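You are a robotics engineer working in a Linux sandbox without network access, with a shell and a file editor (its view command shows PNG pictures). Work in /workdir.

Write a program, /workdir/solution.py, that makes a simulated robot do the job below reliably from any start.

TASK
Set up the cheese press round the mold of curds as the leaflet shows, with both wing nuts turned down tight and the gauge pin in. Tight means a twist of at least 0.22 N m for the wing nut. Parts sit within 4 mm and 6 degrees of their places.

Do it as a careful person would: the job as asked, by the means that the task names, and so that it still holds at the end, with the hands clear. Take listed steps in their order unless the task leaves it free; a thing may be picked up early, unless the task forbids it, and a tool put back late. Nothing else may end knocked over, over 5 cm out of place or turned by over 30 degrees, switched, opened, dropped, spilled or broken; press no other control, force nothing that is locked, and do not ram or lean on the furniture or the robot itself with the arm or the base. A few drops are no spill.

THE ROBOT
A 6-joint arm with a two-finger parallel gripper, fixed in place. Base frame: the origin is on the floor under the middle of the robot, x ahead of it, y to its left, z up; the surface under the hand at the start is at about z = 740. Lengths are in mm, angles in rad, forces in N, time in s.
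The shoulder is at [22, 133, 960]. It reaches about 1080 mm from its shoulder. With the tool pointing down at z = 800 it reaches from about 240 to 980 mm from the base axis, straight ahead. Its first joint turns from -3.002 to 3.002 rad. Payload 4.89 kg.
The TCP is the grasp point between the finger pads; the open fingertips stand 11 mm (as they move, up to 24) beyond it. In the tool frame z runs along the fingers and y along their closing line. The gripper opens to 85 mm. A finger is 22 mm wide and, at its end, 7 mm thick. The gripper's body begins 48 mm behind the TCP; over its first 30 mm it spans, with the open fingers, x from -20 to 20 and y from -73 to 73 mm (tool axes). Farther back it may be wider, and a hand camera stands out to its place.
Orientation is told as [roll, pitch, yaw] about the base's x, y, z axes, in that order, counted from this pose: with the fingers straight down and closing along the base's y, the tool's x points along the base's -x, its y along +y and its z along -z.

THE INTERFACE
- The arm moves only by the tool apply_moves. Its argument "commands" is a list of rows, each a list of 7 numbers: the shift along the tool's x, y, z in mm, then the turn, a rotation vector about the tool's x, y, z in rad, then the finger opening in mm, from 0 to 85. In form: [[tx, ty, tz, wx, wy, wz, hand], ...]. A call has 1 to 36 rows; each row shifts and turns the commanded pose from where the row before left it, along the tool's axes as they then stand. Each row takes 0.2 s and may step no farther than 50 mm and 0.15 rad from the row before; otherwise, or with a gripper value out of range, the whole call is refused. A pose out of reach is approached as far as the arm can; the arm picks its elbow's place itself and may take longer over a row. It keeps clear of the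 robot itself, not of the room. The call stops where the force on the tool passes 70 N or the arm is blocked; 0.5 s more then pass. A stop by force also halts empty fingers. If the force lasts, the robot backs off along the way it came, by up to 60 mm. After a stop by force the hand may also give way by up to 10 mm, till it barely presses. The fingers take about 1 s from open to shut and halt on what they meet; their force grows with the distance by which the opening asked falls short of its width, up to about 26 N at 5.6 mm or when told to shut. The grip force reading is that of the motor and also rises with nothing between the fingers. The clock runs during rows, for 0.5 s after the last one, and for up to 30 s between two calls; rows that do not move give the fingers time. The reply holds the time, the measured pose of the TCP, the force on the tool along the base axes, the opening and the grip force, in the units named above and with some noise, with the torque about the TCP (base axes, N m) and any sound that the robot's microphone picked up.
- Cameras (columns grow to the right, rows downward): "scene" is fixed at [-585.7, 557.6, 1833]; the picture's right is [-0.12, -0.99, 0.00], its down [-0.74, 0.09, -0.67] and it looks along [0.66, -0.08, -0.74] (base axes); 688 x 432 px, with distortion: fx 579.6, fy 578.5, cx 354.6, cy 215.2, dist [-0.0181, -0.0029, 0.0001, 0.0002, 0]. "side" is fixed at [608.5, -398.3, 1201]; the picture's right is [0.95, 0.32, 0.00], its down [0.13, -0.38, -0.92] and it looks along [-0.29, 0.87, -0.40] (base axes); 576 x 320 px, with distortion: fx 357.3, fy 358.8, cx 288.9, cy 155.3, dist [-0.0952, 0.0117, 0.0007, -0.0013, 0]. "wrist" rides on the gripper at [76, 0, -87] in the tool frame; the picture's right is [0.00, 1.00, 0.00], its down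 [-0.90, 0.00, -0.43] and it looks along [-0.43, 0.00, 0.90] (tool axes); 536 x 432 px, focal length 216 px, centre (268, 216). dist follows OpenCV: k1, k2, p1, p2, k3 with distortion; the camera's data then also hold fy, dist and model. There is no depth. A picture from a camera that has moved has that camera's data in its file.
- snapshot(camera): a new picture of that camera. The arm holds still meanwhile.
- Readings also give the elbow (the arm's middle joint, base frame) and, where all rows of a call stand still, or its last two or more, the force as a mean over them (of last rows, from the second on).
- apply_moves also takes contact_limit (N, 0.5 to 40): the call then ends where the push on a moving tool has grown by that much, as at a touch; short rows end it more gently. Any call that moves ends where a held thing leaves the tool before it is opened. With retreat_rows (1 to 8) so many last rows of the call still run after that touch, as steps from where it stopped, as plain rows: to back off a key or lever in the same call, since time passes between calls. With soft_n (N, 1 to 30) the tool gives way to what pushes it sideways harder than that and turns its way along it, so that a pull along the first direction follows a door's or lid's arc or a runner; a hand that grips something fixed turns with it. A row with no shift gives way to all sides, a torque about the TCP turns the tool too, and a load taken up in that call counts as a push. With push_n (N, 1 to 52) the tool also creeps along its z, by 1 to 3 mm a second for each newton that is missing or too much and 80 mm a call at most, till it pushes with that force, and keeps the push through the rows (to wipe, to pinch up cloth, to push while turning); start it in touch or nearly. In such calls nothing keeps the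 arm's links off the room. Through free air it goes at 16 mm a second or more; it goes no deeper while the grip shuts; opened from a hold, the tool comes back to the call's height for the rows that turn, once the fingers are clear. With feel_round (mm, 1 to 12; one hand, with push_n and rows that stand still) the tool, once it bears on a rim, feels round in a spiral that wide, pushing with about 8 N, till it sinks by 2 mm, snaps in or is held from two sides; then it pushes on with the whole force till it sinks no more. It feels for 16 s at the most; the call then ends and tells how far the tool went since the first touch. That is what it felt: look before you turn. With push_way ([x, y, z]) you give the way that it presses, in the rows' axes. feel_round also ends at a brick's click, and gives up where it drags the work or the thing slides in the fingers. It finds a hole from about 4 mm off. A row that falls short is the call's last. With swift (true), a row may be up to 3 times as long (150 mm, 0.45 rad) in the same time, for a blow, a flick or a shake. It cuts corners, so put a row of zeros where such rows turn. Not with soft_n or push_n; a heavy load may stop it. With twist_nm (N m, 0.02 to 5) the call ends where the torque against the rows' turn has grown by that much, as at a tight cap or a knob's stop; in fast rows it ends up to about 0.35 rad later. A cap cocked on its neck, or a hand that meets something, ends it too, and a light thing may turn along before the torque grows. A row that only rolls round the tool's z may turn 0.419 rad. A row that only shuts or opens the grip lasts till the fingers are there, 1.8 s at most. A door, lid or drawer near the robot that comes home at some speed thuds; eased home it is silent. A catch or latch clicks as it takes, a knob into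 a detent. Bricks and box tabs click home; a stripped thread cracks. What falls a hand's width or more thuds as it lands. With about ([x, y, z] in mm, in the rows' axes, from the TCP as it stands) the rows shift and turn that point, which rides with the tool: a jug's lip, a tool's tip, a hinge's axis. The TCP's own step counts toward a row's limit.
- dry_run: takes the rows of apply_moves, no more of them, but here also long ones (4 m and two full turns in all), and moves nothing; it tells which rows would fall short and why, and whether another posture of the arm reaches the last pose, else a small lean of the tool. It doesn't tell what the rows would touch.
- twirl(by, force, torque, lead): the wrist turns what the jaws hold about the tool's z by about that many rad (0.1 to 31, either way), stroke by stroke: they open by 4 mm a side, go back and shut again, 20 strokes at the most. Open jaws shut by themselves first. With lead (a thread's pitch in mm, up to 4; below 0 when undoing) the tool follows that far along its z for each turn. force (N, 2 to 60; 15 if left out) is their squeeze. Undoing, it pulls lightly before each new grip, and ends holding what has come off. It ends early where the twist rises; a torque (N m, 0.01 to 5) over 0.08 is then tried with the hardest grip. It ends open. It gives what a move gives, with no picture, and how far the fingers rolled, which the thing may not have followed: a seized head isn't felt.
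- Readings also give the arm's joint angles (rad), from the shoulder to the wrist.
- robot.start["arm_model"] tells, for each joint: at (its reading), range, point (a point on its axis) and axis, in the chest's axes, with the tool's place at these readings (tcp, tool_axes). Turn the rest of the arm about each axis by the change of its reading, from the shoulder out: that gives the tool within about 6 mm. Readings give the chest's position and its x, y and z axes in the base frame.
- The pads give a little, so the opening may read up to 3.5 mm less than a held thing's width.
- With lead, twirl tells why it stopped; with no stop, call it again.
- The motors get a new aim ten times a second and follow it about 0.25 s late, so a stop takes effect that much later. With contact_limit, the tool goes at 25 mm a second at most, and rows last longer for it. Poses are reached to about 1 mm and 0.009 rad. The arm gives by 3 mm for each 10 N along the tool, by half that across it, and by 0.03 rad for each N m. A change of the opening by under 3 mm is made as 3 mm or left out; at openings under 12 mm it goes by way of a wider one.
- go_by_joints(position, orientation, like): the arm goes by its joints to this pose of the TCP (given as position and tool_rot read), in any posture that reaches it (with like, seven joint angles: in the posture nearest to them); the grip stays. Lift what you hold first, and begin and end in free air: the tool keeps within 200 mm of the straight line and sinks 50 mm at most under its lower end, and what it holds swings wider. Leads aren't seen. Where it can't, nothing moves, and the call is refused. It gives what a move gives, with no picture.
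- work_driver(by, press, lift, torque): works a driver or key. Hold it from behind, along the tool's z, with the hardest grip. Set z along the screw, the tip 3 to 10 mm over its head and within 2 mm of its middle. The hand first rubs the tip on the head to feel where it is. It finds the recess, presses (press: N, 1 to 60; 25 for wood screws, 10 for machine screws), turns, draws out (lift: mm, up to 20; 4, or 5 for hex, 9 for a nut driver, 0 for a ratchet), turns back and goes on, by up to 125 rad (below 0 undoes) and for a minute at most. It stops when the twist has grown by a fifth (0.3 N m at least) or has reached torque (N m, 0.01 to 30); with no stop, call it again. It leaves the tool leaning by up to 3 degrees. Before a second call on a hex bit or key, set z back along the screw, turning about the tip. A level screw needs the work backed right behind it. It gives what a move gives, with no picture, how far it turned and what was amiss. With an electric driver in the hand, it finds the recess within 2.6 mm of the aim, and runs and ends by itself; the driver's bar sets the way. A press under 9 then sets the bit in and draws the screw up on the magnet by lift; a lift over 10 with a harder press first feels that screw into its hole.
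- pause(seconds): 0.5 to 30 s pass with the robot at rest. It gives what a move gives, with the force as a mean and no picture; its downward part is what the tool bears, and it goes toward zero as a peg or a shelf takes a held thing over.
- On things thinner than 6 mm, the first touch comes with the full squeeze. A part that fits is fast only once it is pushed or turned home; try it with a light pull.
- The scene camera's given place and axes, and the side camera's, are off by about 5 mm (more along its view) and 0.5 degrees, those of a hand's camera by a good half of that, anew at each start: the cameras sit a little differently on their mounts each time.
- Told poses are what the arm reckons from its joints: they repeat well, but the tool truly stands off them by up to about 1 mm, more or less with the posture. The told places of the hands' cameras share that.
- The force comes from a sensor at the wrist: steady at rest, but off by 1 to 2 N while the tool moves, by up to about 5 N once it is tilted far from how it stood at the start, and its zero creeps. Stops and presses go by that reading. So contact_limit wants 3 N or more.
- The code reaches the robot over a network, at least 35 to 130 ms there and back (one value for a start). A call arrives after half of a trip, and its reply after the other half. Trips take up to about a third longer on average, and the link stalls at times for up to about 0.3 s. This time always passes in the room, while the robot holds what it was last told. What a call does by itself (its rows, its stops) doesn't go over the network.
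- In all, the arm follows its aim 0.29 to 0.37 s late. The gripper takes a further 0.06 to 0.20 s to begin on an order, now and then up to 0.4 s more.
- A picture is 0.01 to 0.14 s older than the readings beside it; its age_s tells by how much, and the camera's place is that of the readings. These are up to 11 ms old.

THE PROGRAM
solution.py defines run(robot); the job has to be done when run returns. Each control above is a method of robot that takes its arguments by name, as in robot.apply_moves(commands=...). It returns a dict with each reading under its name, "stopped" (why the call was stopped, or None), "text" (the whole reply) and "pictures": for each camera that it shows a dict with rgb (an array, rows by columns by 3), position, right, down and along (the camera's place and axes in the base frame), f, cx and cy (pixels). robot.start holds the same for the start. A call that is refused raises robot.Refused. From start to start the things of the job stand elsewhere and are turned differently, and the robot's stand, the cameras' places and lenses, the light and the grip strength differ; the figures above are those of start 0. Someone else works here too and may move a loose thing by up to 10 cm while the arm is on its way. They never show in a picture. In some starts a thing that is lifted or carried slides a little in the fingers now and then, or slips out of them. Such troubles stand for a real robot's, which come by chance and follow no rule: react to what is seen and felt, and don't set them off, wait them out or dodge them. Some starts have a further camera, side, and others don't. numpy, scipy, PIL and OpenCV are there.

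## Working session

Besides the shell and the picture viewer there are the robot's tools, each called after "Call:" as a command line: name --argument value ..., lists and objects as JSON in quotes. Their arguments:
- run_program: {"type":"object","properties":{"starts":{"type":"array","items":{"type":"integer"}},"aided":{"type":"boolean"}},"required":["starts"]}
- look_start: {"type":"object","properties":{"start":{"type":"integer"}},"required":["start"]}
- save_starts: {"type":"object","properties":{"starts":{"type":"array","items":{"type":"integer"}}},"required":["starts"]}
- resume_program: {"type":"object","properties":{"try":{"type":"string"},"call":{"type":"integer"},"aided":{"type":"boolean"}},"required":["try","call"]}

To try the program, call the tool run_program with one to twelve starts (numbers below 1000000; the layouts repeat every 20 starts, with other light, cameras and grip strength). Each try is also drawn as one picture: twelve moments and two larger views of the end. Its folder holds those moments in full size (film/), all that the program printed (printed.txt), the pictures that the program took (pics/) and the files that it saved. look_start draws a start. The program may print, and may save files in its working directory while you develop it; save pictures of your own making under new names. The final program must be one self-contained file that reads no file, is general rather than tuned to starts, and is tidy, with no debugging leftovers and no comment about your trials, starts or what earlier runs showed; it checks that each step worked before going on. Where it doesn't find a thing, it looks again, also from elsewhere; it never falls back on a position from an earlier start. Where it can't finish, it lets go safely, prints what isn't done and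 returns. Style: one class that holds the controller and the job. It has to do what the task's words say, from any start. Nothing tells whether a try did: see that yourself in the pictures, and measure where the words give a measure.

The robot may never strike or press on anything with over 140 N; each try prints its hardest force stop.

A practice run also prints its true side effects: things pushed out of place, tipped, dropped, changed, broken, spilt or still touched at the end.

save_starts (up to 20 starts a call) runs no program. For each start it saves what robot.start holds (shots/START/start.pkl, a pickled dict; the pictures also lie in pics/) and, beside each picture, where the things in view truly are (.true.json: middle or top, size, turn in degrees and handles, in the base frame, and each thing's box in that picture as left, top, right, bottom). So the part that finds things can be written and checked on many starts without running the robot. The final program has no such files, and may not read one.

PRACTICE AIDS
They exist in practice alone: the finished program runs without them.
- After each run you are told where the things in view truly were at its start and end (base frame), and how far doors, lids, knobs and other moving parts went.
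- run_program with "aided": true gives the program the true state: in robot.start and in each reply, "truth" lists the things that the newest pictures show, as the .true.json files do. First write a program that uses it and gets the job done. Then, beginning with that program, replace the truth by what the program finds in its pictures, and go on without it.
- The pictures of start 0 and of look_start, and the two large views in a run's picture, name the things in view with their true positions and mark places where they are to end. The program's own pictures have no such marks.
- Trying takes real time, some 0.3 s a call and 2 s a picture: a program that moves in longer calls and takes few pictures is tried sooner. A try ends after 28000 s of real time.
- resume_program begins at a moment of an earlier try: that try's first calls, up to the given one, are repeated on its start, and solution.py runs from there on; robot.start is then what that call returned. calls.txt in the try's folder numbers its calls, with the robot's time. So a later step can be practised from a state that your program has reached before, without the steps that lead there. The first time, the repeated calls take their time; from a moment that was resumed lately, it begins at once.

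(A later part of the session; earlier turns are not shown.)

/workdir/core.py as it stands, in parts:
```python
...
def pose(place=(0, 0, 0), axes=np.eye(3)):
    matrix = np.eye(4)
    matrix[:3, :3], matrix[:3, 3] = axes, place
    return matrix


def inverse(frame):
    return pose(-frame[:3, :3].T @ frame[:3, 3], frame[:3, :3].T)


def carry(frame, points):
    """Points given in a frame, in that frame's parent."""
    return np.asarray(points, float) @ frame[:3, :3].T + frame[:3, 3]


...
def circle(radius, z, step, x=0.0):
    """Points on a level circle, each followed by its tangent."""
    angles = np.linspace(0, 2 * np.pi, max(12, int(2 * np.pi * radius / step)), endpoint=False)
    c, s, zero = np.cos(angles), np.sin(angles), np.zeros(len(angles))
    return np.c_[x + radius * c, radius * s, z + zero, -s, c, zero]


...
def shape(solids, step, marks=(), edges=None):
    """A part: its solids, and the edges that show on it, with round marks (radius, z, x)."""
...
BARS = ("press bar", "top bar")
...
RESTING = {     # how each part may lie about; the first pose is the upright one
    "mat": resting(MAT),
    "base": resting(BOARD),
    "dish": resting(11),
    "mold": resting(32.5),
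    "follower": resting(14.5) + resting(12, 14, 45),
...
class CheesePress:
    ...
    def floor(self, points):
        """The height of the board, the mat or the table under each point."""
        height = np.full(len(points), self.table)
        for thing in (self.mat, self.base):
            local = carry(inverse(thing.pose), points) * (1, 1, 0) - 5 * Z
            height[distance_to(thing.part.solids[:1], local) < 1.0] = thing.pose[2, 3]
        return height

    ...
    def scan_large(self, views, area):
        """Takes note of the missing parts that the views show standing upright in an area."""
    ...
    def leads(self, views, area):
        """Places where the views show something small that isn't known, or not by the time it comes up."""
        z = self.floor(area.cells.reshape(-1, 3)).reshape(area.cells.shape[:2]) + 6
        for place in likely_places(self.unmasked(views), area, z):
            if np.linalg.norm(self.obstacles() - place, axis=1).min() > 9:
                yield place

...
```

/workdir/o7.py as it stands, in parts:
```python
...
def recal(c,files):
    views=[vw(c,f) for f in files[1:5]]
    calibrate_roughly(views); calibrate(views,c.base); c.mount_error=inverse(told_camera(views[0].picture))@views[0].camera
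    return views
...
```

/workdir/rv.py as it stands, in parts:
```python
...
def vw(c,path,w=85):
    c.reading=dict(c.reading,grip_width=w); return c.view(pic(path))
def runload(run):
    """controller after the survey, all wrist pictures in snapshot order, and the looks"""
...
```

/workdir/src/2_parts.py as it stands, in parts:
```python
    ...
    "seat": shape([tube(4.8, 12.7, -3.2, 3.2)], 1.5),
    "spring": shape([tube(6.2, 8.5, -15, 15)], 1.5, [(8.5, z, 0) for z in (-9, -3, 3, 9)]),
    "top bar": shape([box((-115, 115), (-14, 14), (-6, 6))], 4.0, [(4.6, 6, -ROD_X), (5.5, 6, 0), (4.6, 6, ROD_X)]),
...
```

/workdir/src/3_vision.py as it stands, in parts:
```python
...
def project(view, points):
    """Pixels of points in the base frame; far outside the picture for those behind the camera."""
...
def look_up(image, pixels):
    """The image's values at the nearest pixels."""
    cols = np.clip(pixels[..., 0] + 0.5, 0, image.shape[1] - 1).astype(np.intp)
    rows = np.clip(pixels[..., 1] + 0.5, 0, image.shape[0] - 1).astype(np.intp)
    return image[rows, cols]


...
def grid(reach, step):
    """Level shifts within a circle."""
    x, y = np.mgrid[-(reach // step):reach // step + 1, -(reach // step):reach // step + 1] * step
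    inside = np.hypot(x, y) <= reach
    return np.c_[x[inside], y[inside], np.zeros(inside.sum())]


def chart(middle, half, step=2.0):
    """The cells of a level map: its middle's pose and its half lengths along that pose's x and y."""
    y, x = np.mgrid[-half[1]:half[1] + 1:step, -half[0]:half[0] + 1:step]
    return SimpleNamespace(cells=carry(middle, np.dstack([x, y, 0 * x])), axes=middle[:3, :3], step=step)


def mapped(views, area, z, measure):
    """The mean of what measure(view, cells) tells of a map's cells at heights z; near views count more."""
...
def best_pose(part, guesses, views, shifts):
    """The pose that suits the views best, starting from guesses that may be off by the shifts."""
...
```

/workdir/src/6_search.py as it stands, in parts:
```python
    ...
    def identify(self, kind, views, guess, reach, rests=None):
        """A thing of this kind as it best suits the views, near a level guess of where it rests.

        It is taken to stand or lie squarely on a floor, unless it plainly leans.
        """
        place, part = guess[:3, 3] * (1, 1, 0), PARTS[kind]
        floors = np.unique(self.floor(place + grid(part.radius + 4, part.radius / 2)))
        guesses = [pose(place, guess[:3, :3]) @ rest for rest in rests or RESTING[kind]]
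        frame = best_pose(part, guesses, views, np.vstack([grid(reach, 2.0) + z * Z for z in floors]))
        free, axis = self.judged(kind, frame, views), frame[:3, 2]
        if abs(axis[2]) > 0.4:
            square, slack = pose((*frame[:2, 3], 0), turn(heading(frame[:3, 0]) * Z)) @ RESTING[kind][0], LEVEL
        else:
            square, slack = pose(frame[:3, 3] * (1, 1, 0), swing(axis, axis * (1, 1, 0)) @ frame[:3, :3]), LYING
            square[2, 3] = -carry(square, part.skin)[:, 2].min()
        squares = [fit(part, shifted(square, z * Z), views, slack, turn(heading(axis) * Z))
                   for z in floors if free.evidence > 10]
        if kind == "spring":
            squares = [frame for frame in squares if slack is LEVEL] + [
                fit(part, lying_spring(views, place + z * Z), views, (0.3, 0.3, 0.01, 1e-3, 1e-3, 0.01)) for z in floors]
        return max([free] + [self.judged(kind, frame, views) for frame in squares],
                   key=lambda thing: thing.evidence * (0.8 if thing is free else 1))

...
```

```bash
cd /workdir && cat devlib.py tdev.py t8.py build.py rv.py o9.py o10.py show.sh sv.sh; ls runs ck | head -80
```

```text
import pickle,time,os,numpy as np,cv2
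NAMES={'cheese press base':'base','whey dish':'dish','curd mold':'mold','follower disc':'follower','pusher block':'pusher','press bar':'press bar','top bar':'top bar','spring seat':'seat','press spring':'spring','brass collar':'collar','gauge pin':'pin','wing nut':'nut'}
np.set_printoptions(precision=2,suppress=True,linewidth=200)
def log(*a):
    with open('log.txt','a') as f: print(*a,file=f)
class Spy:
    def __init__(s,robot,n=0): s.r=robot; s.n=n; s.start=robot.start; s.Refused=robot.Refused; s.truth=robot.start.get('truth'); s.shots=[]; s.quiet=False
    def __getattr__(s,name):
        f=getattr(s.r,name)
        def call(**k):
            r=f(**k); s.n+=1
            if r.get('truth'): s.truth=r['truth']
            if name!='snapshot' and 'position' in r:
                o={a:b for a,b in k.items() if a!='commands'}
                s.last=r
                log('  #%d R%.0f %s n=%d %s t=%.0f p=%s r=%s F=%s M=%s w=%.1f g=%.0f j6=%.2f %s %s'%(s.n,time.time()-T0,name[:5],len(k.get('commands',[])),o or '',r['clock'],np.array(r['position']),np.degrees(r['tool_rot']).round(1),np.array(r['ft_force']),np.array(r['torque']),r['grip_width'],r['grip_force'],r['joint angles'][-1],r['stopped'] or '',{a:b for a,b in r.items() if a not in('clock','position','tool_rot','ft_force','torque','grip_width','grip_force','joint angles','elbow','chest position','chest axes','stopped','text','pictures','truth','mean force',"joints allow a turn about the tool's z of") and not a.startswith('stopped')} or ''))
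            elif name=='snapshot': s.shots.append(s.n); log('  #%d R%.0f snap %s'%(s.n,time.time()-T0,k['camera']))
            return r
        return call
def save(c,name,**extra):
    d={k:v for k,v in vars(c).items() if k!='robot'}
    pickle.dump((d,c.robot.n,extra,os.getcwd()),open('/workdir/ck/%s.pkl'%name,'wb')); print('ck',name,c.robot.n)
def load(cls,robot,name):
    d,n,extra,cwd=pickle.load(open('/workdir/ck/%s.pkl'%name,'rb'))
    c=cls.__new__(cls); vars(c).update(d); c.robot=Spy(robot,n); return c,extra
def tru(c,kind):
    return [(x['centre'],x['yaw'],x['tilt']) for x in c.robot.truth if NAMES.get(x['name'])==kind]

import sys,functools,traceback
def brief(v):
    if isinstance(v,(float,np.floating)): return '%.2f'%v
    if isinstance(v,(list,tuple)): return '('+' '.join(brief(x) for x in v)+')'
    return str(v).replace('\n','')
def watch(cls,spec,G):
    """log expressions over the locals of methods when they return or raise"""
    M=sys.monitoring; M.use_tool_id(3,'dev'); codes={}
    def report(name,frame,ret,how=''):
        L=dict(G,**dict(frame.f_locals),ret=ret,tru=tru); out=[]
        for e in spec[name].split(';'):
            try: out.append(brief(eval(e,L)))
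            except Exception as x: out.append('?')
        log('#%d'%L['self'].robot.n,name+how,*out)
    def on_return(code,off,ret): report(codes[code],sys._getframe(1),ret)
    M.register_callback(3,M.events.PY_RETURN,on_return)
    for name in spec:
        f=getattr(cls,name); codes[f.__code__]=name; M.set_local_events(3,f.__code__,M.events.PY_RETURN)
        def wrap(f=f,name=name):
            @functools.wraps(f)
            def g(*a,**k):
                try: return f(*a,**k)
                except Exception as e:
                    tb=e.__traceback__.tb_next
                    report(name,tb.tb_frame,None,' FAILED[%s]'%e); raise
            return g
        setattr(cls,name,wrap())
def near_truth(c,thing):
    ts=tru(c,thing.kind) if c.robot.truth else []
    if not ts: return '-'
    t=min(ts,key=lambda t:np.linalg.norm(np.array(t[0])-thing.pose[:3,3]))
    return 'err%s T%s'%((thing.pose[:3,3]-t[0]).round(1),t[2])
SPEC={
 'calibrate_camera':'self.table;self.base.pose[:3,3];self.mount_error[:3,3];[agreement(self.base.part,self.base.pose,[v]) for v in views]',
 'survey':'carry(inverse(self.base.pose),self.mat.pose[:3,3]);self.missing(LARGE+SMALL);[(t.kind,near_truth(self,t),"ev%.0f"%t.evidence,"t%.0f"%np.degrees(np.arccos(t.pose[2,2]))) for t in self.things if t.kind in LARGE+SMALL]',
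 'follow_base':'seen;ret',
 'scan':'carry(inverse(self.base.pose),place)[:2].round();self.missing(LARGE+SMALL)',
 'find':'kind;ret.seen;ret.evidence;ret.pose[:3,3];"axis";ret.pose[2,2];near_truth(self,ret)',
 'take':'step.kind;len(grasps);grasp.direct;grasp.cost',
 'pick':'thing.kind;"z";grasp.tool[:3,2];"seen";agreement(thing.part,frame,views);"w";grasp.width;self.reading["grip_width"];"grip";self.grip[:3,3]',
 'reach':'room;shut;touched;self.tool()[:3,3]-goal[:3,3]',
 'lay_aside':'thing.kind;spot;upright',
 'study_grip':'self.held.kind;has_slid;agreement(part,kept,views);agreement(part,slid,views);(inverse(view.tool)@kept-self.grip)[:3,3];(inverse(view.tool)@slid-self.grip)[:3,3];np.degrees(rotvec(inverse(view.tool)@slid@inverse(self.grip)))',
 'study_slot':'agreement(guide.part,frame,views);np.array(now)-np.array(was)',
 'shows_press':'ret;sum(evidence(t.part,t.pose,self.among([view],t.pose[:3,3],t)) for t in stack)',
 'aim':'thing.kind;placing.short;placing.tool[:3,2]',
 'tap':'seated[:2,3];start;end;ret',
 'check':'thing.kind;max(scores[:len(fits)]);max(scores[len(fits):]+[0]);off;carry(inverse(self.base.pose),thing.pose[:3,3]);near_truth(self,thing)',
 'stroke':'first;angle;twist;nut.turned;stiff',
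 'turn_down':'there;nut.tight;near_truth(self,nut)',
 'recover':'',
 'advance':'step.kind;self.reading["clock"];time.time()-T0;time.process_time()',
}
T0=time.time()
def drive(G,robot,ck=None,prepare=None,spec={},limit=6300,most=14):
    """run the job with logging and a checkpoint after each step; ck resumes from one"""
    cls=G['CheesePress']; G=dict(G,near_truth=near_truth,time=time,T0=T0)
    watch(cls,dict(SPEC,**spec),G); record(cls)
    advance=cls.advance; tag=os.path.basename(os.getcwd()).replace('start',''); trouble=[]
    def stepped(c):
        if time.time()-T0>limit or len(trouble)>=most: raise TimeoutError
        try: advance(c)
        except Exception as e:
            trouble.append(e)
            if not isinstance(e,G['Setback']): log(traceback.format_exc()); print('BUG',repr(e))
            raise G['Setback'](str(e))
        keep(c,'%s_%d'%(tag,c.robot.n))
    cls.advance=stepped
    if ck:
        c,_=load(cls,robot,ck); c.reading=robot.start if 'position' in robot.start else c.reading
        for t in c.things+[c.mat]: t.part=G['PARTS'][t.kind]
    else: c=cls(Spy(robot))
    if prepare: prepare(c)
    try: c.work()
    except TimeoutError: print('CUT OFF at',c.steps_left()[0].kind)
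    print('real %.0f s, cpu %.0f s, setbacks'%(time.time()-T0,time.process_time()),[str(e)[:60] for e in trouble])
def keep(c,name):
    d={k:v for k,v in vars(c).items() if k!='robot'}
    d['reading']={k:v for k,v in d['reading'].items() if k!='pictures'}
    pickle.dump((d,c.robot.n,{},os.getcwd()),open('/workdir/ck/%s.pkl'%name,'wb'))

def record(cls):
    """note which snapshots each look took, for analysis offline"""
    look=cls.look_at; looks=[]
    def noted(c,place,*a,**k):
        first=len(c.robot.shots); views=look(c,place,*a,**k)
        looks.append(dict(by=sys._getframe(1).f_code.co_name,place=np.array(place),shots=list(range(first,len(c.robot.shots))),n=c.robot.n,truth=c.robot.truth,
                          things=[(t.kind,t.pose.copy()) for t in c.things]))
        pickle.dump(looks,open('looks.pkl','wb')); return views
    cls.look_at=noted
import sys; sys.path.insert(0,"/workdir")
import devlib
def run(robot):
    devlib.drive(globals(),robot)
import sys; sys.path.insert(0,"/workdir")
import devlib
def run(robot):
    def work(c):
        c.advance()
        for x in c.robot.truth:
            kind=devlib.NAMES.get(x['name'])
            if kind in SMALL and x['tilt']>5 and (kind!='nut' or abs(x['tilt']-90)>6):
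                c.look_at(np.array(x['centre'],float))
        devlib.log('clock',c.reading['clock'])
    CheesePress.work=work
    devlib.drive(globals(),robot,limit=900)
import glob,sys
src=''.join(open(f).read() for f in sorted(glob.glob('/workdir/src/[0-9]_*.py')))
src=src.rstrip()+'\n'
open('/workdir/core.py','w').write(src)
if len(sys.argv)>1:
    open('/workdir/solution.py','w').write(src+('' if sys.argv[1]=='final' else '\n\n'+open(sys.argv[1]).read()))
"""reload pictures of a run with the calibration of a checkpoint"""
from viz import *
import viz
np.set_printoptions(precision=2,suppress=True,linewidth=200)
def pic(path):
    j=json.load(open(path+'.json')); j['rgb']=cv2.imread(path+'.png')[:,:,::-1].copy(); return j
def state(name):
    d,n,extra,cwd=pickle.load(open('/workdir/ck/%s.pkl'%name,'rb'))
    c=CheesePress.__new__(CheesePress); vars(c).update(d); return c
def vw(c,path,w=85):
    c.reading=dict(c.reading,grip_width=w); return c.view(pic(path))
def runload(run):
    """controller after the survey, all wrist pictures in snapshot order, and the looks"""
    tag=run.replace('start','')
    ck=sorted(glob.glob('/workdir/ck/%s_*.pkl'%tag),key=lambda f:int(f[:-4].split('_')[-1]))[0]
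    c=state(os.path.basename(ck)[:-4])
    for t in c.things+[c.mat]: t.part=PARTS[t.kind]
    files=sorted(f[:-5] for f in glob.glob('/workdir/runs/%s/pics/*.json'%run) if not os.path.basename(f).startswith('000') and not f.endswith('.true.json'))
    files.sort(key=lambda f:int(os.path.basename(f).split('_')[0]))
    looks=pickle.load(open('/workdir/runs/%s/looks.pkl'%run,'rb'))
    return c,files,looks
import os
from o7 import *
rng=np.random.default_rng(1)
def cases(run,maxd=100):
    c,files,looks=runload(run); recal(c,files)
    c.things=[t for t in c.things if t.kind not in SMALL or t.kind=='pin']
    T0=truths(json.load(open('shots/%d/all.json'%(int(run.split('start')[1])%20))))
    for l in looks:
        if l['by'] in('survey','overview') or len(l['shots'])<2: continue
        T=truths(l['truth']) if l['truth'] else T0
        T=[t for t in T if t[0] in SMALL[:4] and flat_distance(t[1],l['place'])<maxd]
        if T:
            vs=[vw(c,files[i]) for i in l['shots']]
            for t in T: yield c,l,vs,t
if __name__=='__main__':
  ims=[];n=0;t0=time.time()
  for run in sys.argv[2:]:
    for c,l,vs,(kind,p,tilt) in cases(run):
        lead=p+np.r_[rng.normal(0,2.5,2),0]; lead[2]=c.floor(lead[None])[0]+6
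        nr=c.best_views(vs,lead)
        if len(nr)<2: continue
        R=sorted((c.identify(k,nr,pose(lead),8) for k in SMALL[:4]),key=lambda t:-t.evidence); b=R[0]
        tl=np.degrees(np.arccos(np.clip(b.pose[2,2],-1,1))); dt=abs(tl-tilt) if kind=='nut' else min(abs(tl-tilt),abs(180-tl-tilt))
        bad=b.kind!=kind or not b.sure or dt>7 or np.linalg.norm(b.pose[:3,3]-p)>2.6; n+=1
        if bad or b.evidence<50:
            txt='%s %s%d d%.0f n%d-> %s t%.0f ev%.0f x%.0f e%s 2nd %s%.0f'%(run[-2:],kind,tilt,flat_distance(p,l['place']),len(nr),b.kind,tl,b.evidence,cross_evidence(b.part,b.pose,nr),(b.pose[:3,3]-p).round(1),R[1].kind,R[1].evidence)
            print('BAD ' if bad else 'weak',txt)
            if bad: ims+=[draw(v,[(b.part,b.pose)],centre=p,half=30,s=4,text=txt[:28] if i==0 else None) for i,v in enumerate((nr*2)[:3])]
  print(n,'cases %.2f s each'%((time.time()-t0)/n))
  if ims: mont(ims[:54],'pics/%s.png'%sys.argv[1],9)
from o9 import *
sp=float(sys.argv[1])
PARTS['spring']=shape([tube(6.2,8.5,-15,15)],1.5,[(8.5,z,0) for z in np.arange(-15+sp,15-sp/2,sp)])
C=[]
for run in ['027_start26','027_start28','026_start20','027_start37','027_start38']:
    C+=[(run,c,l,vs,t) for c,l,vs,t in cases(run) if t[0]=='spring' or t[0]=='nut']
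out={0:[],90:[],'nut':[],'raw':[]};t0=time.time()
for run,c,l,vs,(kind,p,tilt) in C:
    for k in range(2 if kind=='spring' and not tilt else 1):
        lead=p+np.r_[rng.normal(0,2.5,2),0]; lead[2]=c.floor(lead[None])[0]+6
        nr=c.best_views(vs,lead)
        if len(nr)<2: continue
        b=c.identify('spring',nr,pose(lead),8)
        if kind=='nut': out['nut'].append('%.0f'%b.evidence); continue
        if tilt:
            f=lying_spring(nr,lead-6*Z); out['raw'].append('%.1f/%.0f'%(np.linalg.norm(f[:3,3]-p),np.degrees(heading(f[:3,2]))%180))
        out[tilt].append('%.0f/%.0f/%.1f'%(b.evidence,cross_evidence(b.part,b.pose,nr),np.linalg.norm(b.pose[:3,3]-p))+('/%.0f'%(np.degrees(heading(b.pose[:3,2]))%180) if tilt else ''))
for k in out: print(sp,k,' '.join(out[k]))
print(time.time()-t0)
#!/bin/bash
# show.sh run [pattern]: the log without plain moves
grep -v '^  #' runs/$1*/log.txt | cut -c1-200
#!/bin/bash
for d in runs/$1_start*; do echo == $d; grep -v '^  #' $d/log.txt | sed 's/) (\([a-z ]*\) err/)\n      (\1 err/g' | cut -c1-150 | awk '/err\[/{ if (match($0,/err\[[^]]*\]/)) { e=substr($0,RSTART+4,RLENGTH-5); n=split(e,a," "); bad=0; for(i=1;i<=2;i++) if (a[i]>2||a[i]<-2) bad=1; if ($0!~/pin/ && (a[3]>2||a[3]<-2)) bad=1; if (!bad && $0~/ T0 .* t0\)/) next } } {print}'; done
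ck:
021_637.pkl
021_664.pkl
025_20_111.pkl
025_20_139.pkl
025_20_424.pkl
025_20_452.pkl
025_20_481.pkl
025_20_507.pkl
025_20_580.pkl
025_21_132.pkl
025_21_160.pkl
025_21_192.pkl
025_21_221.pkl
025_29_124.pkl
025_29_181.pkl
025_29_209.pkl
025_29_238.pkl
025_29_266.pkl
025_29_342.pkl
025_29_393.pkl
026_20_51.pkl
026_21_39.pkl
026_27_39.pkl
026_29_31.pkl
027_26_99.pkl
027_28_65.pkl
027_37_59.pkl
027_38_45.pkl
a17.pkl
b17.pkl
c17.pkl
collar_2.pkl
dish_2.pkl
follower_2.pkl
mold_2.pkl
nut1_2.pkl
nut2_2.pkl
nut2held_2.pkl
pressbar_2.pkl
pusher_2.pkl
seat_2.pkl
spring_2.pkl
tight_2.pkl
topbar_2.pkl

runs:
002_start0
003_start0
004_start0
005_start0
006_start1
006_start17
007_start17
008_start17
009_start17
010_start17
011_start17
012_start17
013_start2
014_start2
015_start2
016_start2
017_start2
018_start2
019_start2
020_start2
021_start2
022_start11
022_start2
022_start9
023_start1
024_start0
024_start10
024_start3
024_start4
024_start5
024_start6
024_start7
024_start8
```

```bash
cd /workdir && sed -i 's/\[(8.5, z, 0) for z in (-9, -3, 3, 9)\]/[(8.5, z, 0) for z in range(-12, 13, 3)]/' src/2_parts.py && python3 build.py tdev.py && cat o7.py viz.py | head -120 && time python3 o9.py m1 026_start29 026_start20 026_start21 026_start27 027_start26 027_start28 027_start37 027_start38
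```

```text
from rv import *
import sys,time
def truths(T): return [(NAMES[x['name']],np.array(x['centre']),x['tilt']) for x in T if x['name'] in NAMES]
def recal(c,files):
    views=[vw(c,f) for f in files[1:5]]
    calibrate_roughly(views); calibrate(views,c.base); c.mount_error=inverse(told_camera(views[0].picture))@views[0].camera
    return views
if __name__=='__main__':
  for run in sys.argv[1:]:
    c,files,looks=runload(run); views=recal(c,files)
    c.things=[t for t in c.things if t.kind in('base','leaflet')]
    T=truths(json.load(open('shots/%d/all.json'%(int(run.split('start')[1])%20))))
    def near(p):
        d=[flat_distance(p,t[1]) for t in T]; i=np.argmin(d); return '%s%d'%(T[i][0][:3],T[i][2]) if d[i]<16 else '-'
    vs=[vw(c,files[i]) for l in looks if l['by'] in('survey','overview') for i in l['shots']][:5]
    area=chart(c.mat.pose@pose(-40*Y),(540,210),3.0)
    for V in (views+vs,vs):
        c.things=[t for t in c.things if t.kind in('base','leaflet')]
        t=time.time(); c.scan_large(V,area); t1=time.time()
        print(run,[(x.kind[:3],near(x.pose[:3,3]),round(float(x.seen),2)) for x in c.things[2:] if x.kind!='stand'],'%.1f'%(t1-t))
        print('    ',' '.join(near(p) for p in c.leads(V,area)),'%.1f'%(time.time()-t1))
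from core import *
import core,pickle,json,glob
from mont import mont
a_=0.4307;b_=np.sqrt(1-a_*a_)
NOMINAL=pose([76.3,.4,-85.5],np.array([[0,-b_,-a_],[1,0,0],[0,-a_,b_]]))
def view_of(p,err,opening=85):
    cam=told_camera(p); tool=cam@inverse(NOMINAL)
    v=make_view(p,cam@err,[([s for i,s in enumerate(hand(opening+0)) if i not in(1,2)],tool)]); v.tool=tool; return v
def draw(v,items,centre=None,half=40,s=5,edges=False,gamma=0.7,text=None):
    if centre is None: centre=items[0][1][:3,3]
    c=project(v,np.array(centre,float)); x0,y0=(c-half).round().astype(int)
    im=np.asarray(v.picture['rgb'])[:,:,::-1]
    im=cv2.warpAffine(np.ascontiguousarray(im),np.array([[s,0,-x0*s],[0,s,-y0*s]],float),(int(2*half*s),int(2*half*s)),flags=cv2.INTER_CUBIC)
    im=(255*(im/255.)**gamma).astype(np.uint8)
    if edges:
        for p,w in zip(v.places,v.weights):
            q=((p-(x0,y0))*s).round().astype(int)
            if (q>=0).all() and (q<len(im)).all(): cv2.circle(im,tuple(map(int,q)),1,(0,int(255*w),255),-1)
    for part,f in items:
        _,px,n=outline(part,f,v)
        if len(px)==0: continue
        w=match(v,px,n,.8)[1]
        for p,ww in zip(px,w): cv2.circle(im,tuple(map(int,((p-(x0,y0))*s).round())),1,(0,255,0) if ww>.4 else (255,0,255),-1)
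    if text: cv2.putText(im,text,(3,14),0,0.45,(0,255,255),1)
    return im
NAMES={'cheese press base':'base','whey dish':'dish','curd mold':'mold','follower disc':'follower','pusher block':'pusher','press bar':'press bar','top bar':'top bar','spring seat':'seat','press spring':'spring','brass collar':'collar','gauge pin':'pin','wing nut':'nut'}
def dataset(path,n=8,fw=4):
    d=pickle.load(open(path+'/shots.pkl','rb'))
    d['truth']=[dict(x,kind=NAMES[x['name']]) for x in d['truth'] if x['name'] in NAMES]
    m=np.array([inverse(pose(p['reading']['position'],tool_axes(*p['reading']['tool_rot'][::-1])))@told_camera(p) for p in d['shots']]).mean(0)
    NOMINAL[:]=pose(m[:3,3],Rotation.from_matrix(m[:3,:3]).as_matrix())
    d['views']=[view_of(p,np.eye(4)) for p in d['shots']]
    for v in d['views']: v.tag=v.picture['tag']
    d['things']=[SimpleNamespace(kind=x['kind'],part=PARTS[x['kind']],pose=pose(np.array(x['centre'])-(75*Z if x['kind']=='base' else 0),turn(Z*np.radians(x['yaw'])))) for x in d['truth']]
    d['err']=calibrate(d['views'][:n],[t for t in d['things'] if t.kind in('base','press bar','top bar')],fw)
    for v in d['views'][n:]: v.camera=v.camera@d['err']
    return d
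def hough(frame,views,rs,zs):
    H=np.zeros((len(zs),len(rs)))
    for i,z in enumerate(zs):
        for j,r in enumerate(rs):
            part=SimpleNamespace(solids=[],edges=circle(r,z,max(r/7,1)),step=2)
            H[i,j]=agreement(part,frame,views,0.5)
    return H
def top(v,frame,xr,yr,res=1.0):
    Xg,Yg=np.meshgrid(np.arange(*xr,res),np.arange(yr[1],yr[0],-res))
    P=carry(frame,np.stack([Xg,Yg,0*Xg],-1)); uv=project(v,P).astype(np.float32)
    im=cv2.remap(np.asarray(v.picture['rgb'])[:,:,::-1].copy(),uv[...,0],uv[...,1],cv2.INTER_CUBIC)
    m=visible(v,P.reshape(-1,3)).reshape(Xg.shape)
    return im,m,np.linalg.norm(P-v.camera[:3,3],axis=-1)
BAD  29 collar0 d58 n2-> spring t5 ev19 x-4 e[-2.9  1.4 20.6] 2nd collar-13
BAD  29 spring0 d87 n2-> spring t0 ev48 x18 e[-2.8  1.6 -0.7] 2nd collar12
BAD  29 collar0 d3 n2-> spring t12 ev12 x-3 e[-7.9  0.4 15.4] 2nd collar-0
BAD  29 nut90 d98 n2-> collar t59 ev-9 x-9 e[-5.2  3.6  3.5] 2nd seat-9
BAD  29 seat0 d1 n3-> collar t43 ev-8 x-8 e[-6.2 -0.3  3.5] 2nd seat-10
BAD  29 collar0 d93 n2-> collar t59 ev-22 x-19 e[-9.3  3.9 -0.4] 2nd seat-27
BAD  29 collar0 d93 n2-> collar t9 ev-33 x-31 e[-13.2  -8.6   0. ] 2nd nut-38
BAD  29 collar0 d61 n3-> collar t1 ev-13 x-12 e[-7.   0.2 -4.4] 2nd seat-26
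BAD  29 spring0 d90 n2-> collar t50 ev5 x-1 e[-1.5 -1.7 -5.8] 2nd seat-0
BAD  29 collar0 d1 n3-> collar t55 ev-15 x-13 e[-5.1  4.8  5.8] 2nd seat-22
BAD  29 nut90 d99 n3-> collar t52 ev-12 x-13 e[-5.6  2.1  1.6] 2nd seat-15
BAD  29 collar0 d0 n3-> collar t61 ev-14 x-16 e[-6.2 -3.   2.4] 2nd seat-24
BAD  29 spring0 d62 n3-> collar t5 ev-11 x-10 e[ -5.1   0.1 -14.1] 2nd seat-17
BAD  29 collar0 d61 n2-> spring t16 ev37 x4 e[-7.1 -2.  12.3] 2nd seat-15
BAD  29 collar0 d99 n3-> spring t43 ev32 x13 e[-3.8  1.6 -2.7] 2nd seat-15
BAD  29 nut90 d1 n3-> nut t89 ev-4 x-16 e[-0.8  6.6 -0.4] 2nd seat-14
BAD  20 collar0 d3 n2-> spring t15 ev4 x-9 e[-5.3 -0.7  9.5] 2nd collar-17
BAD  20 seat0 d74 n2-> collar t37 ev-20 x-16 e[-4.9 -2.3  6.5] 2nd seat-23
BAD  20 collar0 d3 n2-> spring t11 ev28 x11 e[-5.3  0.2 10.9] 2nd collar1
BAD  20 seat0 d74 n2-> spring t42 ev22 x1 e[-5.  -1.4  3.4] 2nd collar-13
BAD  20 collar0 d70 n3-> collar t59 ev-8 x-2 e[-4.9  2.3  7. ] 2nd seat-17
BAD  20 seat0 d1 n3-> collar t49 ev-9 x-10 e[-6.1 -0.9  4.4] 2nd seat-10
BAD  20 nut90 d54 n3-> collar t57 ev-2 x-7 e[-4.2 -2.6  0.4] 2nd seat-5
BAD  20 collar0 d0 n3-> collar t36 ev-8 x-8 e[-5.7  1.9  7.2] 2nd seat-12
BAD  20 collar0 d1 n3-> seat t43 ev-24 x-20 e[-8.  -3.   9.6] 2nd collar-27
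BAD  20 seat0 d53 n3-> collar t38 ev-13 x-13 e[-7.   1.6 10.8] 2nd seat-18
BAD  20 nut90 d0 n3-> collar t63 ev-15 x-13 e[-9.2  1.2  2.6] 2nd seat-20
BAD  20 nut82 d0 n3-> nut t90 ev59 x25 e[-0.7  0.5  0. ] 2nd collar1
BAD  20 nut82 d76 n3-> nut t90 ev57 x28 e[-0.2  0.5 -0.2] 2nd seat5
BAD  21 collar0 d5 n2-> spring t12 ev15 x9 e[-7.8 -0.3 15.9] 2nd collar-6
BAD  21 nut89 d80 n2-> nut t90 ev47 x20 e[-0.6  0.   2.6] 2nd collar13
BAD  21 seat0 d5 n2-> collar t45 ev4 x-2 e[-6.1 -1.2  7.4] 2nd seat-1
BAD  21 seat0 d1 n3-> collar t59 ev-18 x-13 e[-10.4   3.9   4.8] 2nd seat-27
BAD  21 seat0 d1 n3-> collar t57 ev-2 x-3 e[-6.3 -1.   8. ] 2nd seat-12
weak 21 nut89 d85 n3-> nut t90 ev48 x27 e[-0.3 -0.2 -0.4] 2nd collar4
weak 21 seat52 d54 n3-> seat t52 ev49 x17 e[-0.6  0.2  0.3] 2nd collar15
BAD  27 seat0 d77 n2-> spring t46 ev28 x8 e[-6.3  5.4 -3.3] 2nd collar-12
BAD  27 spring0 d91 n2-> spring t90 ev16 x10 e[ 4.5 -4.2 -6.8] 2nd collar-7
BAD  27 collar0 d2 n2-> collar t51 ev-0 x-3 e[-5.2  0.9  3. ] 2nd spring-19
BAD  27 seat0 d3 n3-> collar t6 ev-18 x-14 e[-7.1  1.2 -0.2] 2nd seat-23
BAD  27 collar0 d79 n3-> spring t12 ev12 x-8 e[-4.7 -0.7  3.2] 2nd collar-18
BAD  27 seat0 d78 n3-> spring t46 ev6 x-11 e[-4.4 -1.9  3.5] 2nd seat-5
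BAD  27 collar0 d3 n3-> spring t4 ev-4 x-17 e[-3.9 -2.6  7. ] 2nd collar-5
BAD  27 seat0 d78 n3-> collar t19 ev-0 x-4 e[-1.9  2.1  1.6] 2nd seat-6
BAD  27 spring0 d90 n3-> collar t50 ev-11 x-9 e[-10.    0.2  -6.3] 2nd seat-18
BAD  27 collar0 d3 n3-> collar t56 ev-11 x-15 e[-7.   0.4 10.5] 2nd seat-17
BAD  27 nut139 d97 n3-> spring t10 ev20 x12 e[-4.6 -0.2  4.6] 2nd seat15
BAD  26 spring90 d76 n2-> spring t90 ev56 x1 e[ 0.1 -1.2  0.5] 2nd collar23
weak 26 spring90 d10 n3-> spring t90 ev46 x14 e[ 0.2 -0.8  0.5] 2nd collar12
BAD  28 seat0 d3 n3-> collar t41 ev-1 x-4 e[-6.1 -0.   2.4] 2nd seat-13
BAD  28 collar0 d99 n3-> spring t8 ev-1 x-6 e[-3.  -2.   9.4] 2nd collar-15
BAD  28 collar0 d70 n3-> seat t41 ev4 x-1 e[-2.3 -1.9  0.7] 2nd spring3
weak 28 nut90 d70 n3-> nut t90 ev49 x25 e[ 0.2 -0.7 -0.2] 2nd collar-2
BAD  28 collar0 d65 n2-> collar t34 ev24 x12 e[-4.9 -3.6  7.1] 2nd seat10
BAD  28 spring90 d76 n3-> spring t90 ev57 x1 e[-0.5 -2.1 -0.4] 2nd collar17
BAD  37 nut143 d78 n3-> nut t0 ev21 x10 e[-2.8  4.3  1.1] 2nd collar15
BAD  37 spring0 d3 n3-> spring t90 ev-16 x1 e[ 3.1  4.9 -6.9] 2nd collar-16
weak 37 spring90 d97 n2-> spring t90 ev48 x6 e[0.2 0.2 0.1] 2nd collar20
BAD  37 seat90 d71 n3-> seat t90 ev28 x9 e[0.5 0.3 0. ] 2nd collar20
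weak 38 nut90 d73 n3-> nut t90 ev45 x22 e[0.8 0.3 0.5] 2nd seat7
BAD  38 spring0 d2 n2-> collar t58 ev-3 x-6 e[-8.3 -0.4 -5.2] 2nd nut-4
weak 38 collar90 d1 n3-> collar t90 ev44 x15 e[-0.2 -0.7  0.1] 2nd seat20
weak 38 collar90 d0 n3-> collar t90 ev41 x15 e[-0.2 -0.7  0.1] 2nd seat19
weak 38 nut90 d73 n3-> nut t90 ev48 x29 e[-0.  -0.1  0.2] 2nd collar5
weak 38 collar90 d50 n3-> collar t90 ev37 x11 e[ 0.  -0.1 -0.1] 2nd seat23
173 cases 0.93 s each
real	2m41.151s
user	2m40.832s
sys	0m0.793s
```

View /workdir/pics/m1.png

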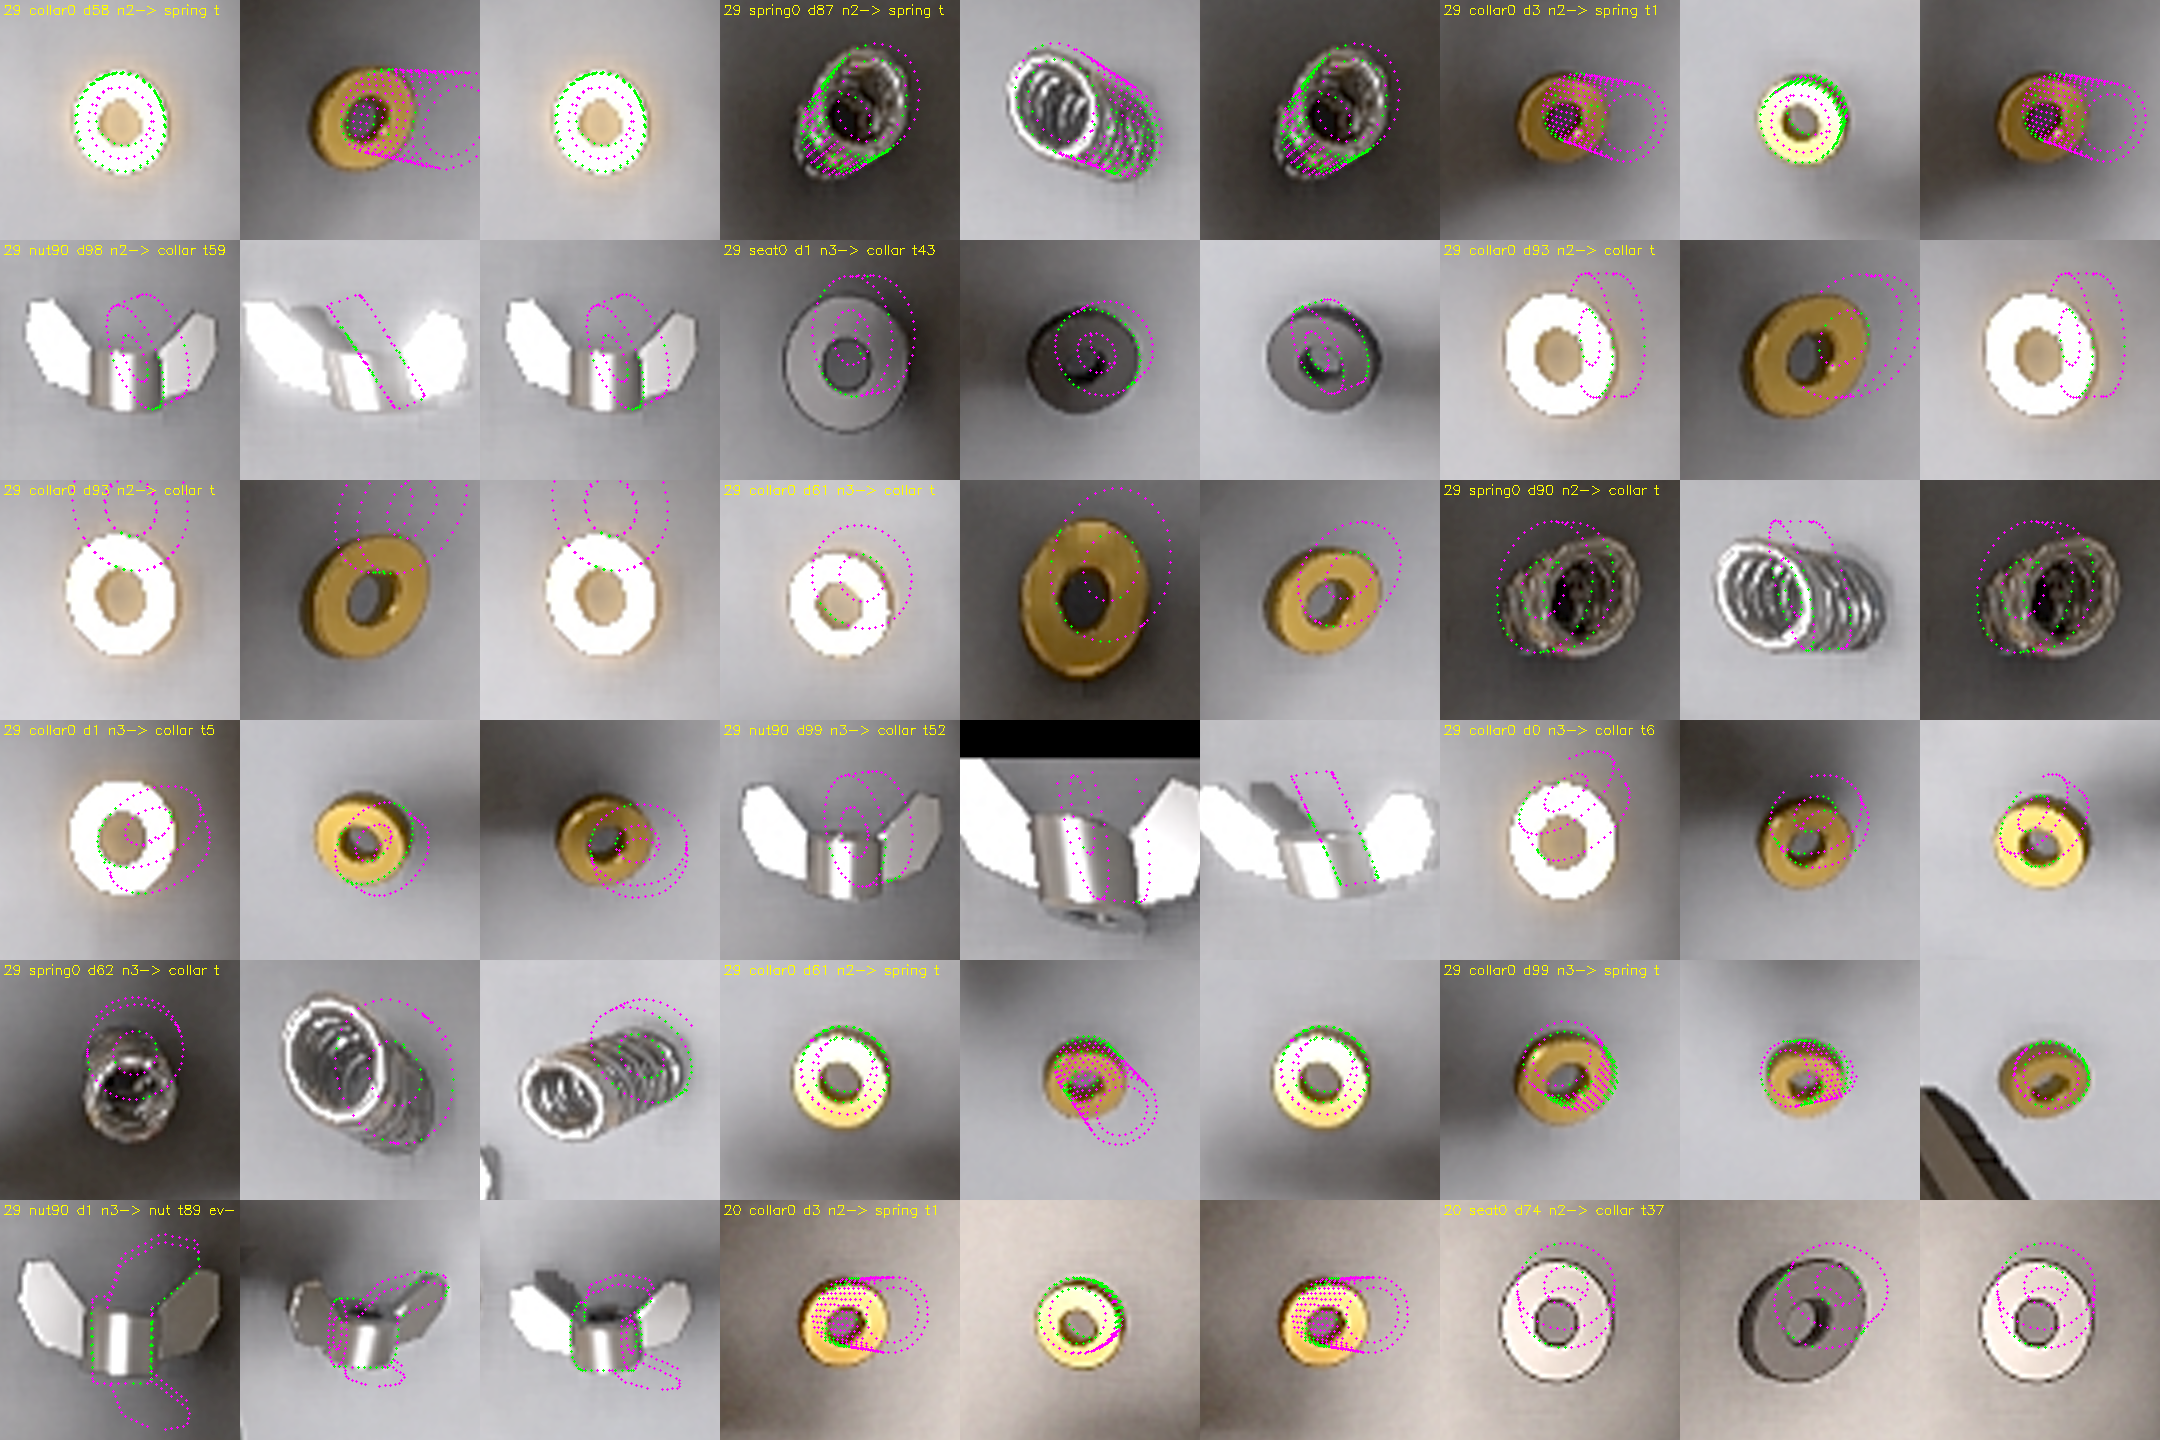

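```bash
cd /workdir && python3 - <<'E'
import re
p='src/6_search.py'; s=open(p).read()
s=s.replace("""        guesses = [pose(place, guess[:3, :3]) @ rest for rest in rests or RESTING[kind]]
        frame = best_pose(part, guesses, views, np.vstack([grid(reach, 2.0) + z * Z for z in floors]))
""","""        guesses = [pose(place + floors[-1] * Z, guess[:3, :3]) @ rest for rest in rests or RESTING[kind]]
        frame = best_pose(part, guesses, views, np.vstack([grid(reach, 2.0) + z * Z for z in floors - floors[-1]]))
""")
open(p,'w').write(s)
E
python3 build.py tdev.py; (python3 o9.py m1 026_start29 026_start20 026_start21 026_start27 > /tmp/a.txt & python3 o9.py m2 027_start26 027_start28 027_start37 027_start38 > /tmp/b.txt; wait); cat /tmp/a.txt /tmp/b.txt
```

```text
BAD  20 nut82 d0 n3-> nut t90 ev59 x25 e[-0.7  0.5  0. ] 2nd collar-3
BAD  20 nut82 d76 n3-> nut t90 ev57 x28 e[-0.2  0.5 -0.2] 2nd seat5
weak 21 nut89 d85 n3-> nut t90 ev48 x27 e[-0.3 -0.2 -0.4] 2nd collar-1
weak 21 seat52 d54 n3-> seat t52 ev49 x17 e[-0.6  0.2  0.3] 2nd collar15
113 cases 0.94 s each
BAD  26 spring90 d76 n2-> spring t90 ev51 x1 e[-0.5 -0.6  0.5] 2nd collar25
weak 28 nut90 d70 n3-> nut t90 ev49 x25 e[ 0.2 -0.7 -0.2] 2nd collar-2
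BAD  28 spring90 d76 n3-> spring t90 ev57 x2 e[-0.4 -2.1 -0.4] 2nd collar15
weak 37 spring90 d97 n2-> spring t90 ev49 x6 e[0.1 0.3 0.1] 2nd collar16
BAD  37 seat90 d71 n3-> seat t90 ev29 x9 e[ 0.7  0.2 -0.1] 2nd collar22
weak 38 nut90 d73 n3-> nut t90 ev46 x22 e[0.8 0.3 0.5] 2nd collar4
weak 38 collar90 d1 n3-> collar t90 ev44 x15 e[-0.2 -0.7  0.1] 2nd seat16
weak 38 collar90 d0 n3-> collar t90 ev41 x15 e[-0.2 -0.7  0.1] 2nd seat19
weak 38 nut90 d73 n3-> nut t90 ev47 x30 e[0.6 0.  0.5] 2nd collar5
weak 38 collar90 d50 n3-> collar t90 ev36 x11 e[ 0.  -0.1 -0.1] 2nd seat22
60 cases 1.11 s each
```

```bash
cd /workdir && python3 o7.py 027_start26 027_start28 027_start37 027_start38 026_start20 026_start21 026_start27 026_start29; grep -v '^  #' runs/027_start26/log.txt | cut -c1-170 | head -40
```

```text
027_start26 [('dis', 'dis0', 0.59), ('mol', 'mol0', 0.79), ('fol', 'fol0', 0.71), ('pre', 'pre0', 0.86), ('top', 'top0', 0.85), ('pus', 'pus0', 0.79), ('pin', 'pin0', 0.66)] 4.1
     sea0 sea0 col52 - spr0 col0 - - - nut90 - nut90 - - - - spr90 spr90 0.1
027_start26 [('dis', 'dis0', 0.59), ('mol', 'mol0', 0.8), ('fol', 'fol0', 0.69), ('pre', 'pre0', 0.85), ('top', 'top0', 0.87), ('pus', 'pus0', 0.71), ('pin', 'pin0', 0.64)] 3.1
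     sea0 col52 sea0 - spr0 nut90 col0 - - - - nut90 - - - - spr90 - 0.1
027_start28 [('dis', 'dis0', 0.59), ('mol', 'mol0', 0.78), ('fol', 'fol0', 0.69), ('pre', 'pre0', 0.87), ('top', 'top0', 0.83), ('pus', 'pus23', 0.76), ('pin', 'pin0', 0.59)] 4.7
     sea0 col0 col0 sea50 - spr0 - nut90 spr90 - - nut90 - - - - - - - 0.2
027_start28 [('dis', 'dis0', 0.57), ('mol', 'mol0', 0.78), ('fol', 'fol0', 0.69), ('pre', 'pre0', 0.86), ('top', 'top0', 0.81), ('pus', 'pus23', 0.69), ('pin', 'pin0', 0.62)] 3.3
     sea0 col0 sea50 col0 - nut90 - - spr0 - spr90 nut90 - - - - - - - 0.1
027_start37 [('dis', 'dis0', 0.61), ('mol', 'mol0', 0.73), ('fol', 'fol0', 0.73), ('pre', 'pre0', 0.86), ('top', 'top0', 0.9), ('pus', 'pus19', 0.77), ('pin', 'pin0', 0.62)] 4.3
     col0 spr0 nut143 - - col0 spr90 - - - sea0 sea90 - - nut0 - - - 0.1
027_start37 [('dis', 'dis0', 0.59), ('mol', 'mol0', 0.73), ('fol', 'fol0', 0.71), ('pre', 'pre0', 0.83), ('top', 'top0', 0.9), ('pus', 'pus19', 0.73), ('pin', 'pin0', 0.67)] 2.8
     col0 nut143 spr0 col0 - spr90 - - - - sea90 - nut0 - sea0 - - - 0.1
027_start38 [('dis', 'dis0', 0.57), ('mol', 'mol0', 0.78), ('fol', 'fol0', 0.7), ('pre', 'pre0', 0.82), ('top', 'top0', 0.82), ('pus', 'pus0', 0.75), ('pin', 'pin0', 0.62)] 4.0
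     sea44 sea0 - spr0 col90 - - - col0 nut90 - spr0 - - - - nut83 - 0.1
027_start38 [('dis', 'dis0', 0.57), ('mol', 'mol0', 0.78), ('fol', 'fol0', 0.7), ('pre', 'pre0', 0.83), ('top', 'top0', 0.84), ('pus', 'pus0', 0.72), ('pin', 'pin0', 0.65)] 2.9
     sea44 spr0 - sea0 - col90 - nut90 col0 - spr0 - - - - - nut83 0.1
026_start20 [('dis', 'dis0', 0.62), ('mol', 'mol0', 0.77), ('fol', 'fol0', 0.69), ('pre', 'pre0', 0.82), ('top', 'top0', 0.9), ('pus', 'pus0', 0.8), ('pin', 'pin0', 0.6)] 3.9
     col0 sea0 sea0 spr90 - col0 - nut90 - nut82 - spr0 - - - - - - - - 0.1
026_start20 [('dis', 'dis0', 0.62), ('mol', 'mol0', 0.78), ('fol', 'fol0', 0.67), ('pre', 'pre0', 0.84), ('top', 'top0', 0.88), ('pus', 'pus0', 0.69), ('pin', 'pin0', 0.67)] 2.8
     col0 sea0 - spr90 sea0 - nut90 - spr0 col0 - nut82 - - - - - - 0.1
026_start21 [('dis', 'dis0', 0.59), ('mol', 'mol0', 0.77), ('fol', 'fol14', 0.71), ('pre', 'pre0', 0.85), ('top', 'top0', 0.84), ('pus', 'pus24', 0.73), ('pin', 'pin0', 0.62)] 4.1
     col0 col0 sea52 sea0 - - - - spr0 nut90 nut89 - spr0 - - - - 0.1
026_start21 [('dis', 'dis0', 0.58), ('mol', 'mol0', 0.77), ('fol', 'fol14', 0.7), ('pre', 'pre0', 0.87), ('top', 'top0', 0.84), ('pus', 'pus24', 0.73), ('pin', 'pin0', 0.64)] 3.0
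     col0 sea0 sea52 col0 - - - - spr0 nut90 nut89 - - - spr0 - - - - 0.1
026_start27 [('dis', 'dis0', 0.6), ('mol', 'mol0', 0.77), ('fol', 'fol0', 0.66), ('pre', 'pre0', 0.79), ('top', '-', 0.86), ('pus', 'pus0', 0.75), ('pin', 'pin0', 0.66)] 4.1
     col0 - sea0 col0 sea0 spr0 nut89 - - - - - nut139 - - - - - spr0 - - - - 0.1
026_start27 [('dis', 'dis0', 0.6), ('mol', 'mol0', 0.77), ('fol', 'fol0', 0.67), ('pre', 'pre0', 0.85), ('top', 'top0', 0.86), ('pus', 'pus0', 0.66), ('pin', 'pin0', 0.62)] 2.8
     col0 - sea0 spr0 col0 - sea0 nut89 - - - spr0 nut139 - - - - 0.1
026_start29 [('dis', 'dis0', 0.6), ('mol', 'mol0', 0.81), ('fol', 'fol16', 0.67), ('pre', 'top0', 0.81), ('top', 'top0', 0.87), ('pus', 'pus0', 0.81), ('pin', 'pin0', 0.67)] 3.8
     sea0 col0 col0 sea0 - - - - - spr0 spr0 nut90 - - - - - - nut90 0.1
026_start29 [('dis', 'dis0', 0.61), ('mol', 'mol0', 0.83), ('fol', 'fol16', 0.66), ('pre', 'pre0', 0.82), ('top', 'top0', 0.84), ('pus', 'pus0', 0.73), ('pin', 'pin0', 0.62)] 2.7
     sea0 sea0 col0 col0 - - - - spr0 - spr0 nut90 - - - - - 0.1
#13 calibrate_camera 741.02 [430.62 530.17 779.02] [-1.42  2.36 -2.41] (0.77 0.84 0.78 0.72)
#29 scan [432.  15.] (spring collar nut)
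#35 scan [ 189. -201.] (spring nut)
#41 scan [-426.  -24.] (spring nut)
#47 scan [-450.  135.] (spring nut)
#53 scan [483. 135.] (spring nut)
#59 scan [483.  78.] (spring nut)
#65 scan [-369. -180.] (spring nut)
#71 scan [ 426. -177.] (spring nut)
#75 scan [-525.   72.] (spring nut)
#81 scan [-480.  135.] (spring nut)
#87 scan [540.  54.] (spring nut)
#93 scan [ 456. -108.] (nut)
#99 scan [-489.   78.] (nut)
#99 survey [ -0.28 -35.19 -26.01] (nut) ((dish err[-1.6 -1.8  1. ] T0 ev426 t0) (mold err[-0.3 -0.5  1.5] T0 ev361 t0) (follower err[-0.2 -0.1  1.5] T0 ev219 t0) (press b
#99 advance dish 277.20 902.38 91.88
clock 309.4
```

```bash
cd /workdir && cat > o12.py <<'E'
from o7 import *
ims=[]
for run in sys.argv[1:]:
    c,files,looks=runload(run); views=recal(c,files)
    c.things=[t for t in c.things if t.kind in('base','leaflet')]
    vs=[vw(c,files[i]) for l in looks if l['by'] in('survey','overview') for i in l['shots']][:5]
    area=chart(c.mat.pose@pose(-40*Y),(540,210),3.0); V=views+vs
    c.scan_large(V,area)
    big=chart(c.mat.pose@pose(-40*Y),(570,240),1.0)
    z=c.floor(big.cells.reshape(-1,3)).reshape(big.cells.shape[:2])+6
    im=np.dstack([mapped(V,big,z,lambda v,cells:look_up(v.rgb,project(v,cells))[...,k]) for k in (2,1,0)]).clip(0,255).astype(np.uint8)
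    inv=inverse(c.mat.pose@pose(-40*Y))
    im=np.ascontiguousarray(im[::-1])
    for i,p in enumerate(c.leads(V,area)):
        q=carry(inv,p); xy=(int(q[0]+570),int(240-q[1])); cv2.circle(im,xy,18,(0,0,255),1); cv2.putText(im,str(i),(xy[0]+16,xy[1]-12),0,0.5,(0,255,255),1)
    for t in c.things:
        if t.kind in BARS:
            q=carry(inv@t.pose,t.part.edges[:,:3])
            for p in q: cv2.circle(im,(int(p[0]+570),int(240-p[1])),1,(0,255,0) if t.kind=='top bar' else (255,0,255),-1)
    ims.append(im)
cv2.imwrite('pics/m3.png',np.vstack(ims))
E
python3 o12.py 027_start26 026_start27 026_start29
```

```text
(no output)
```

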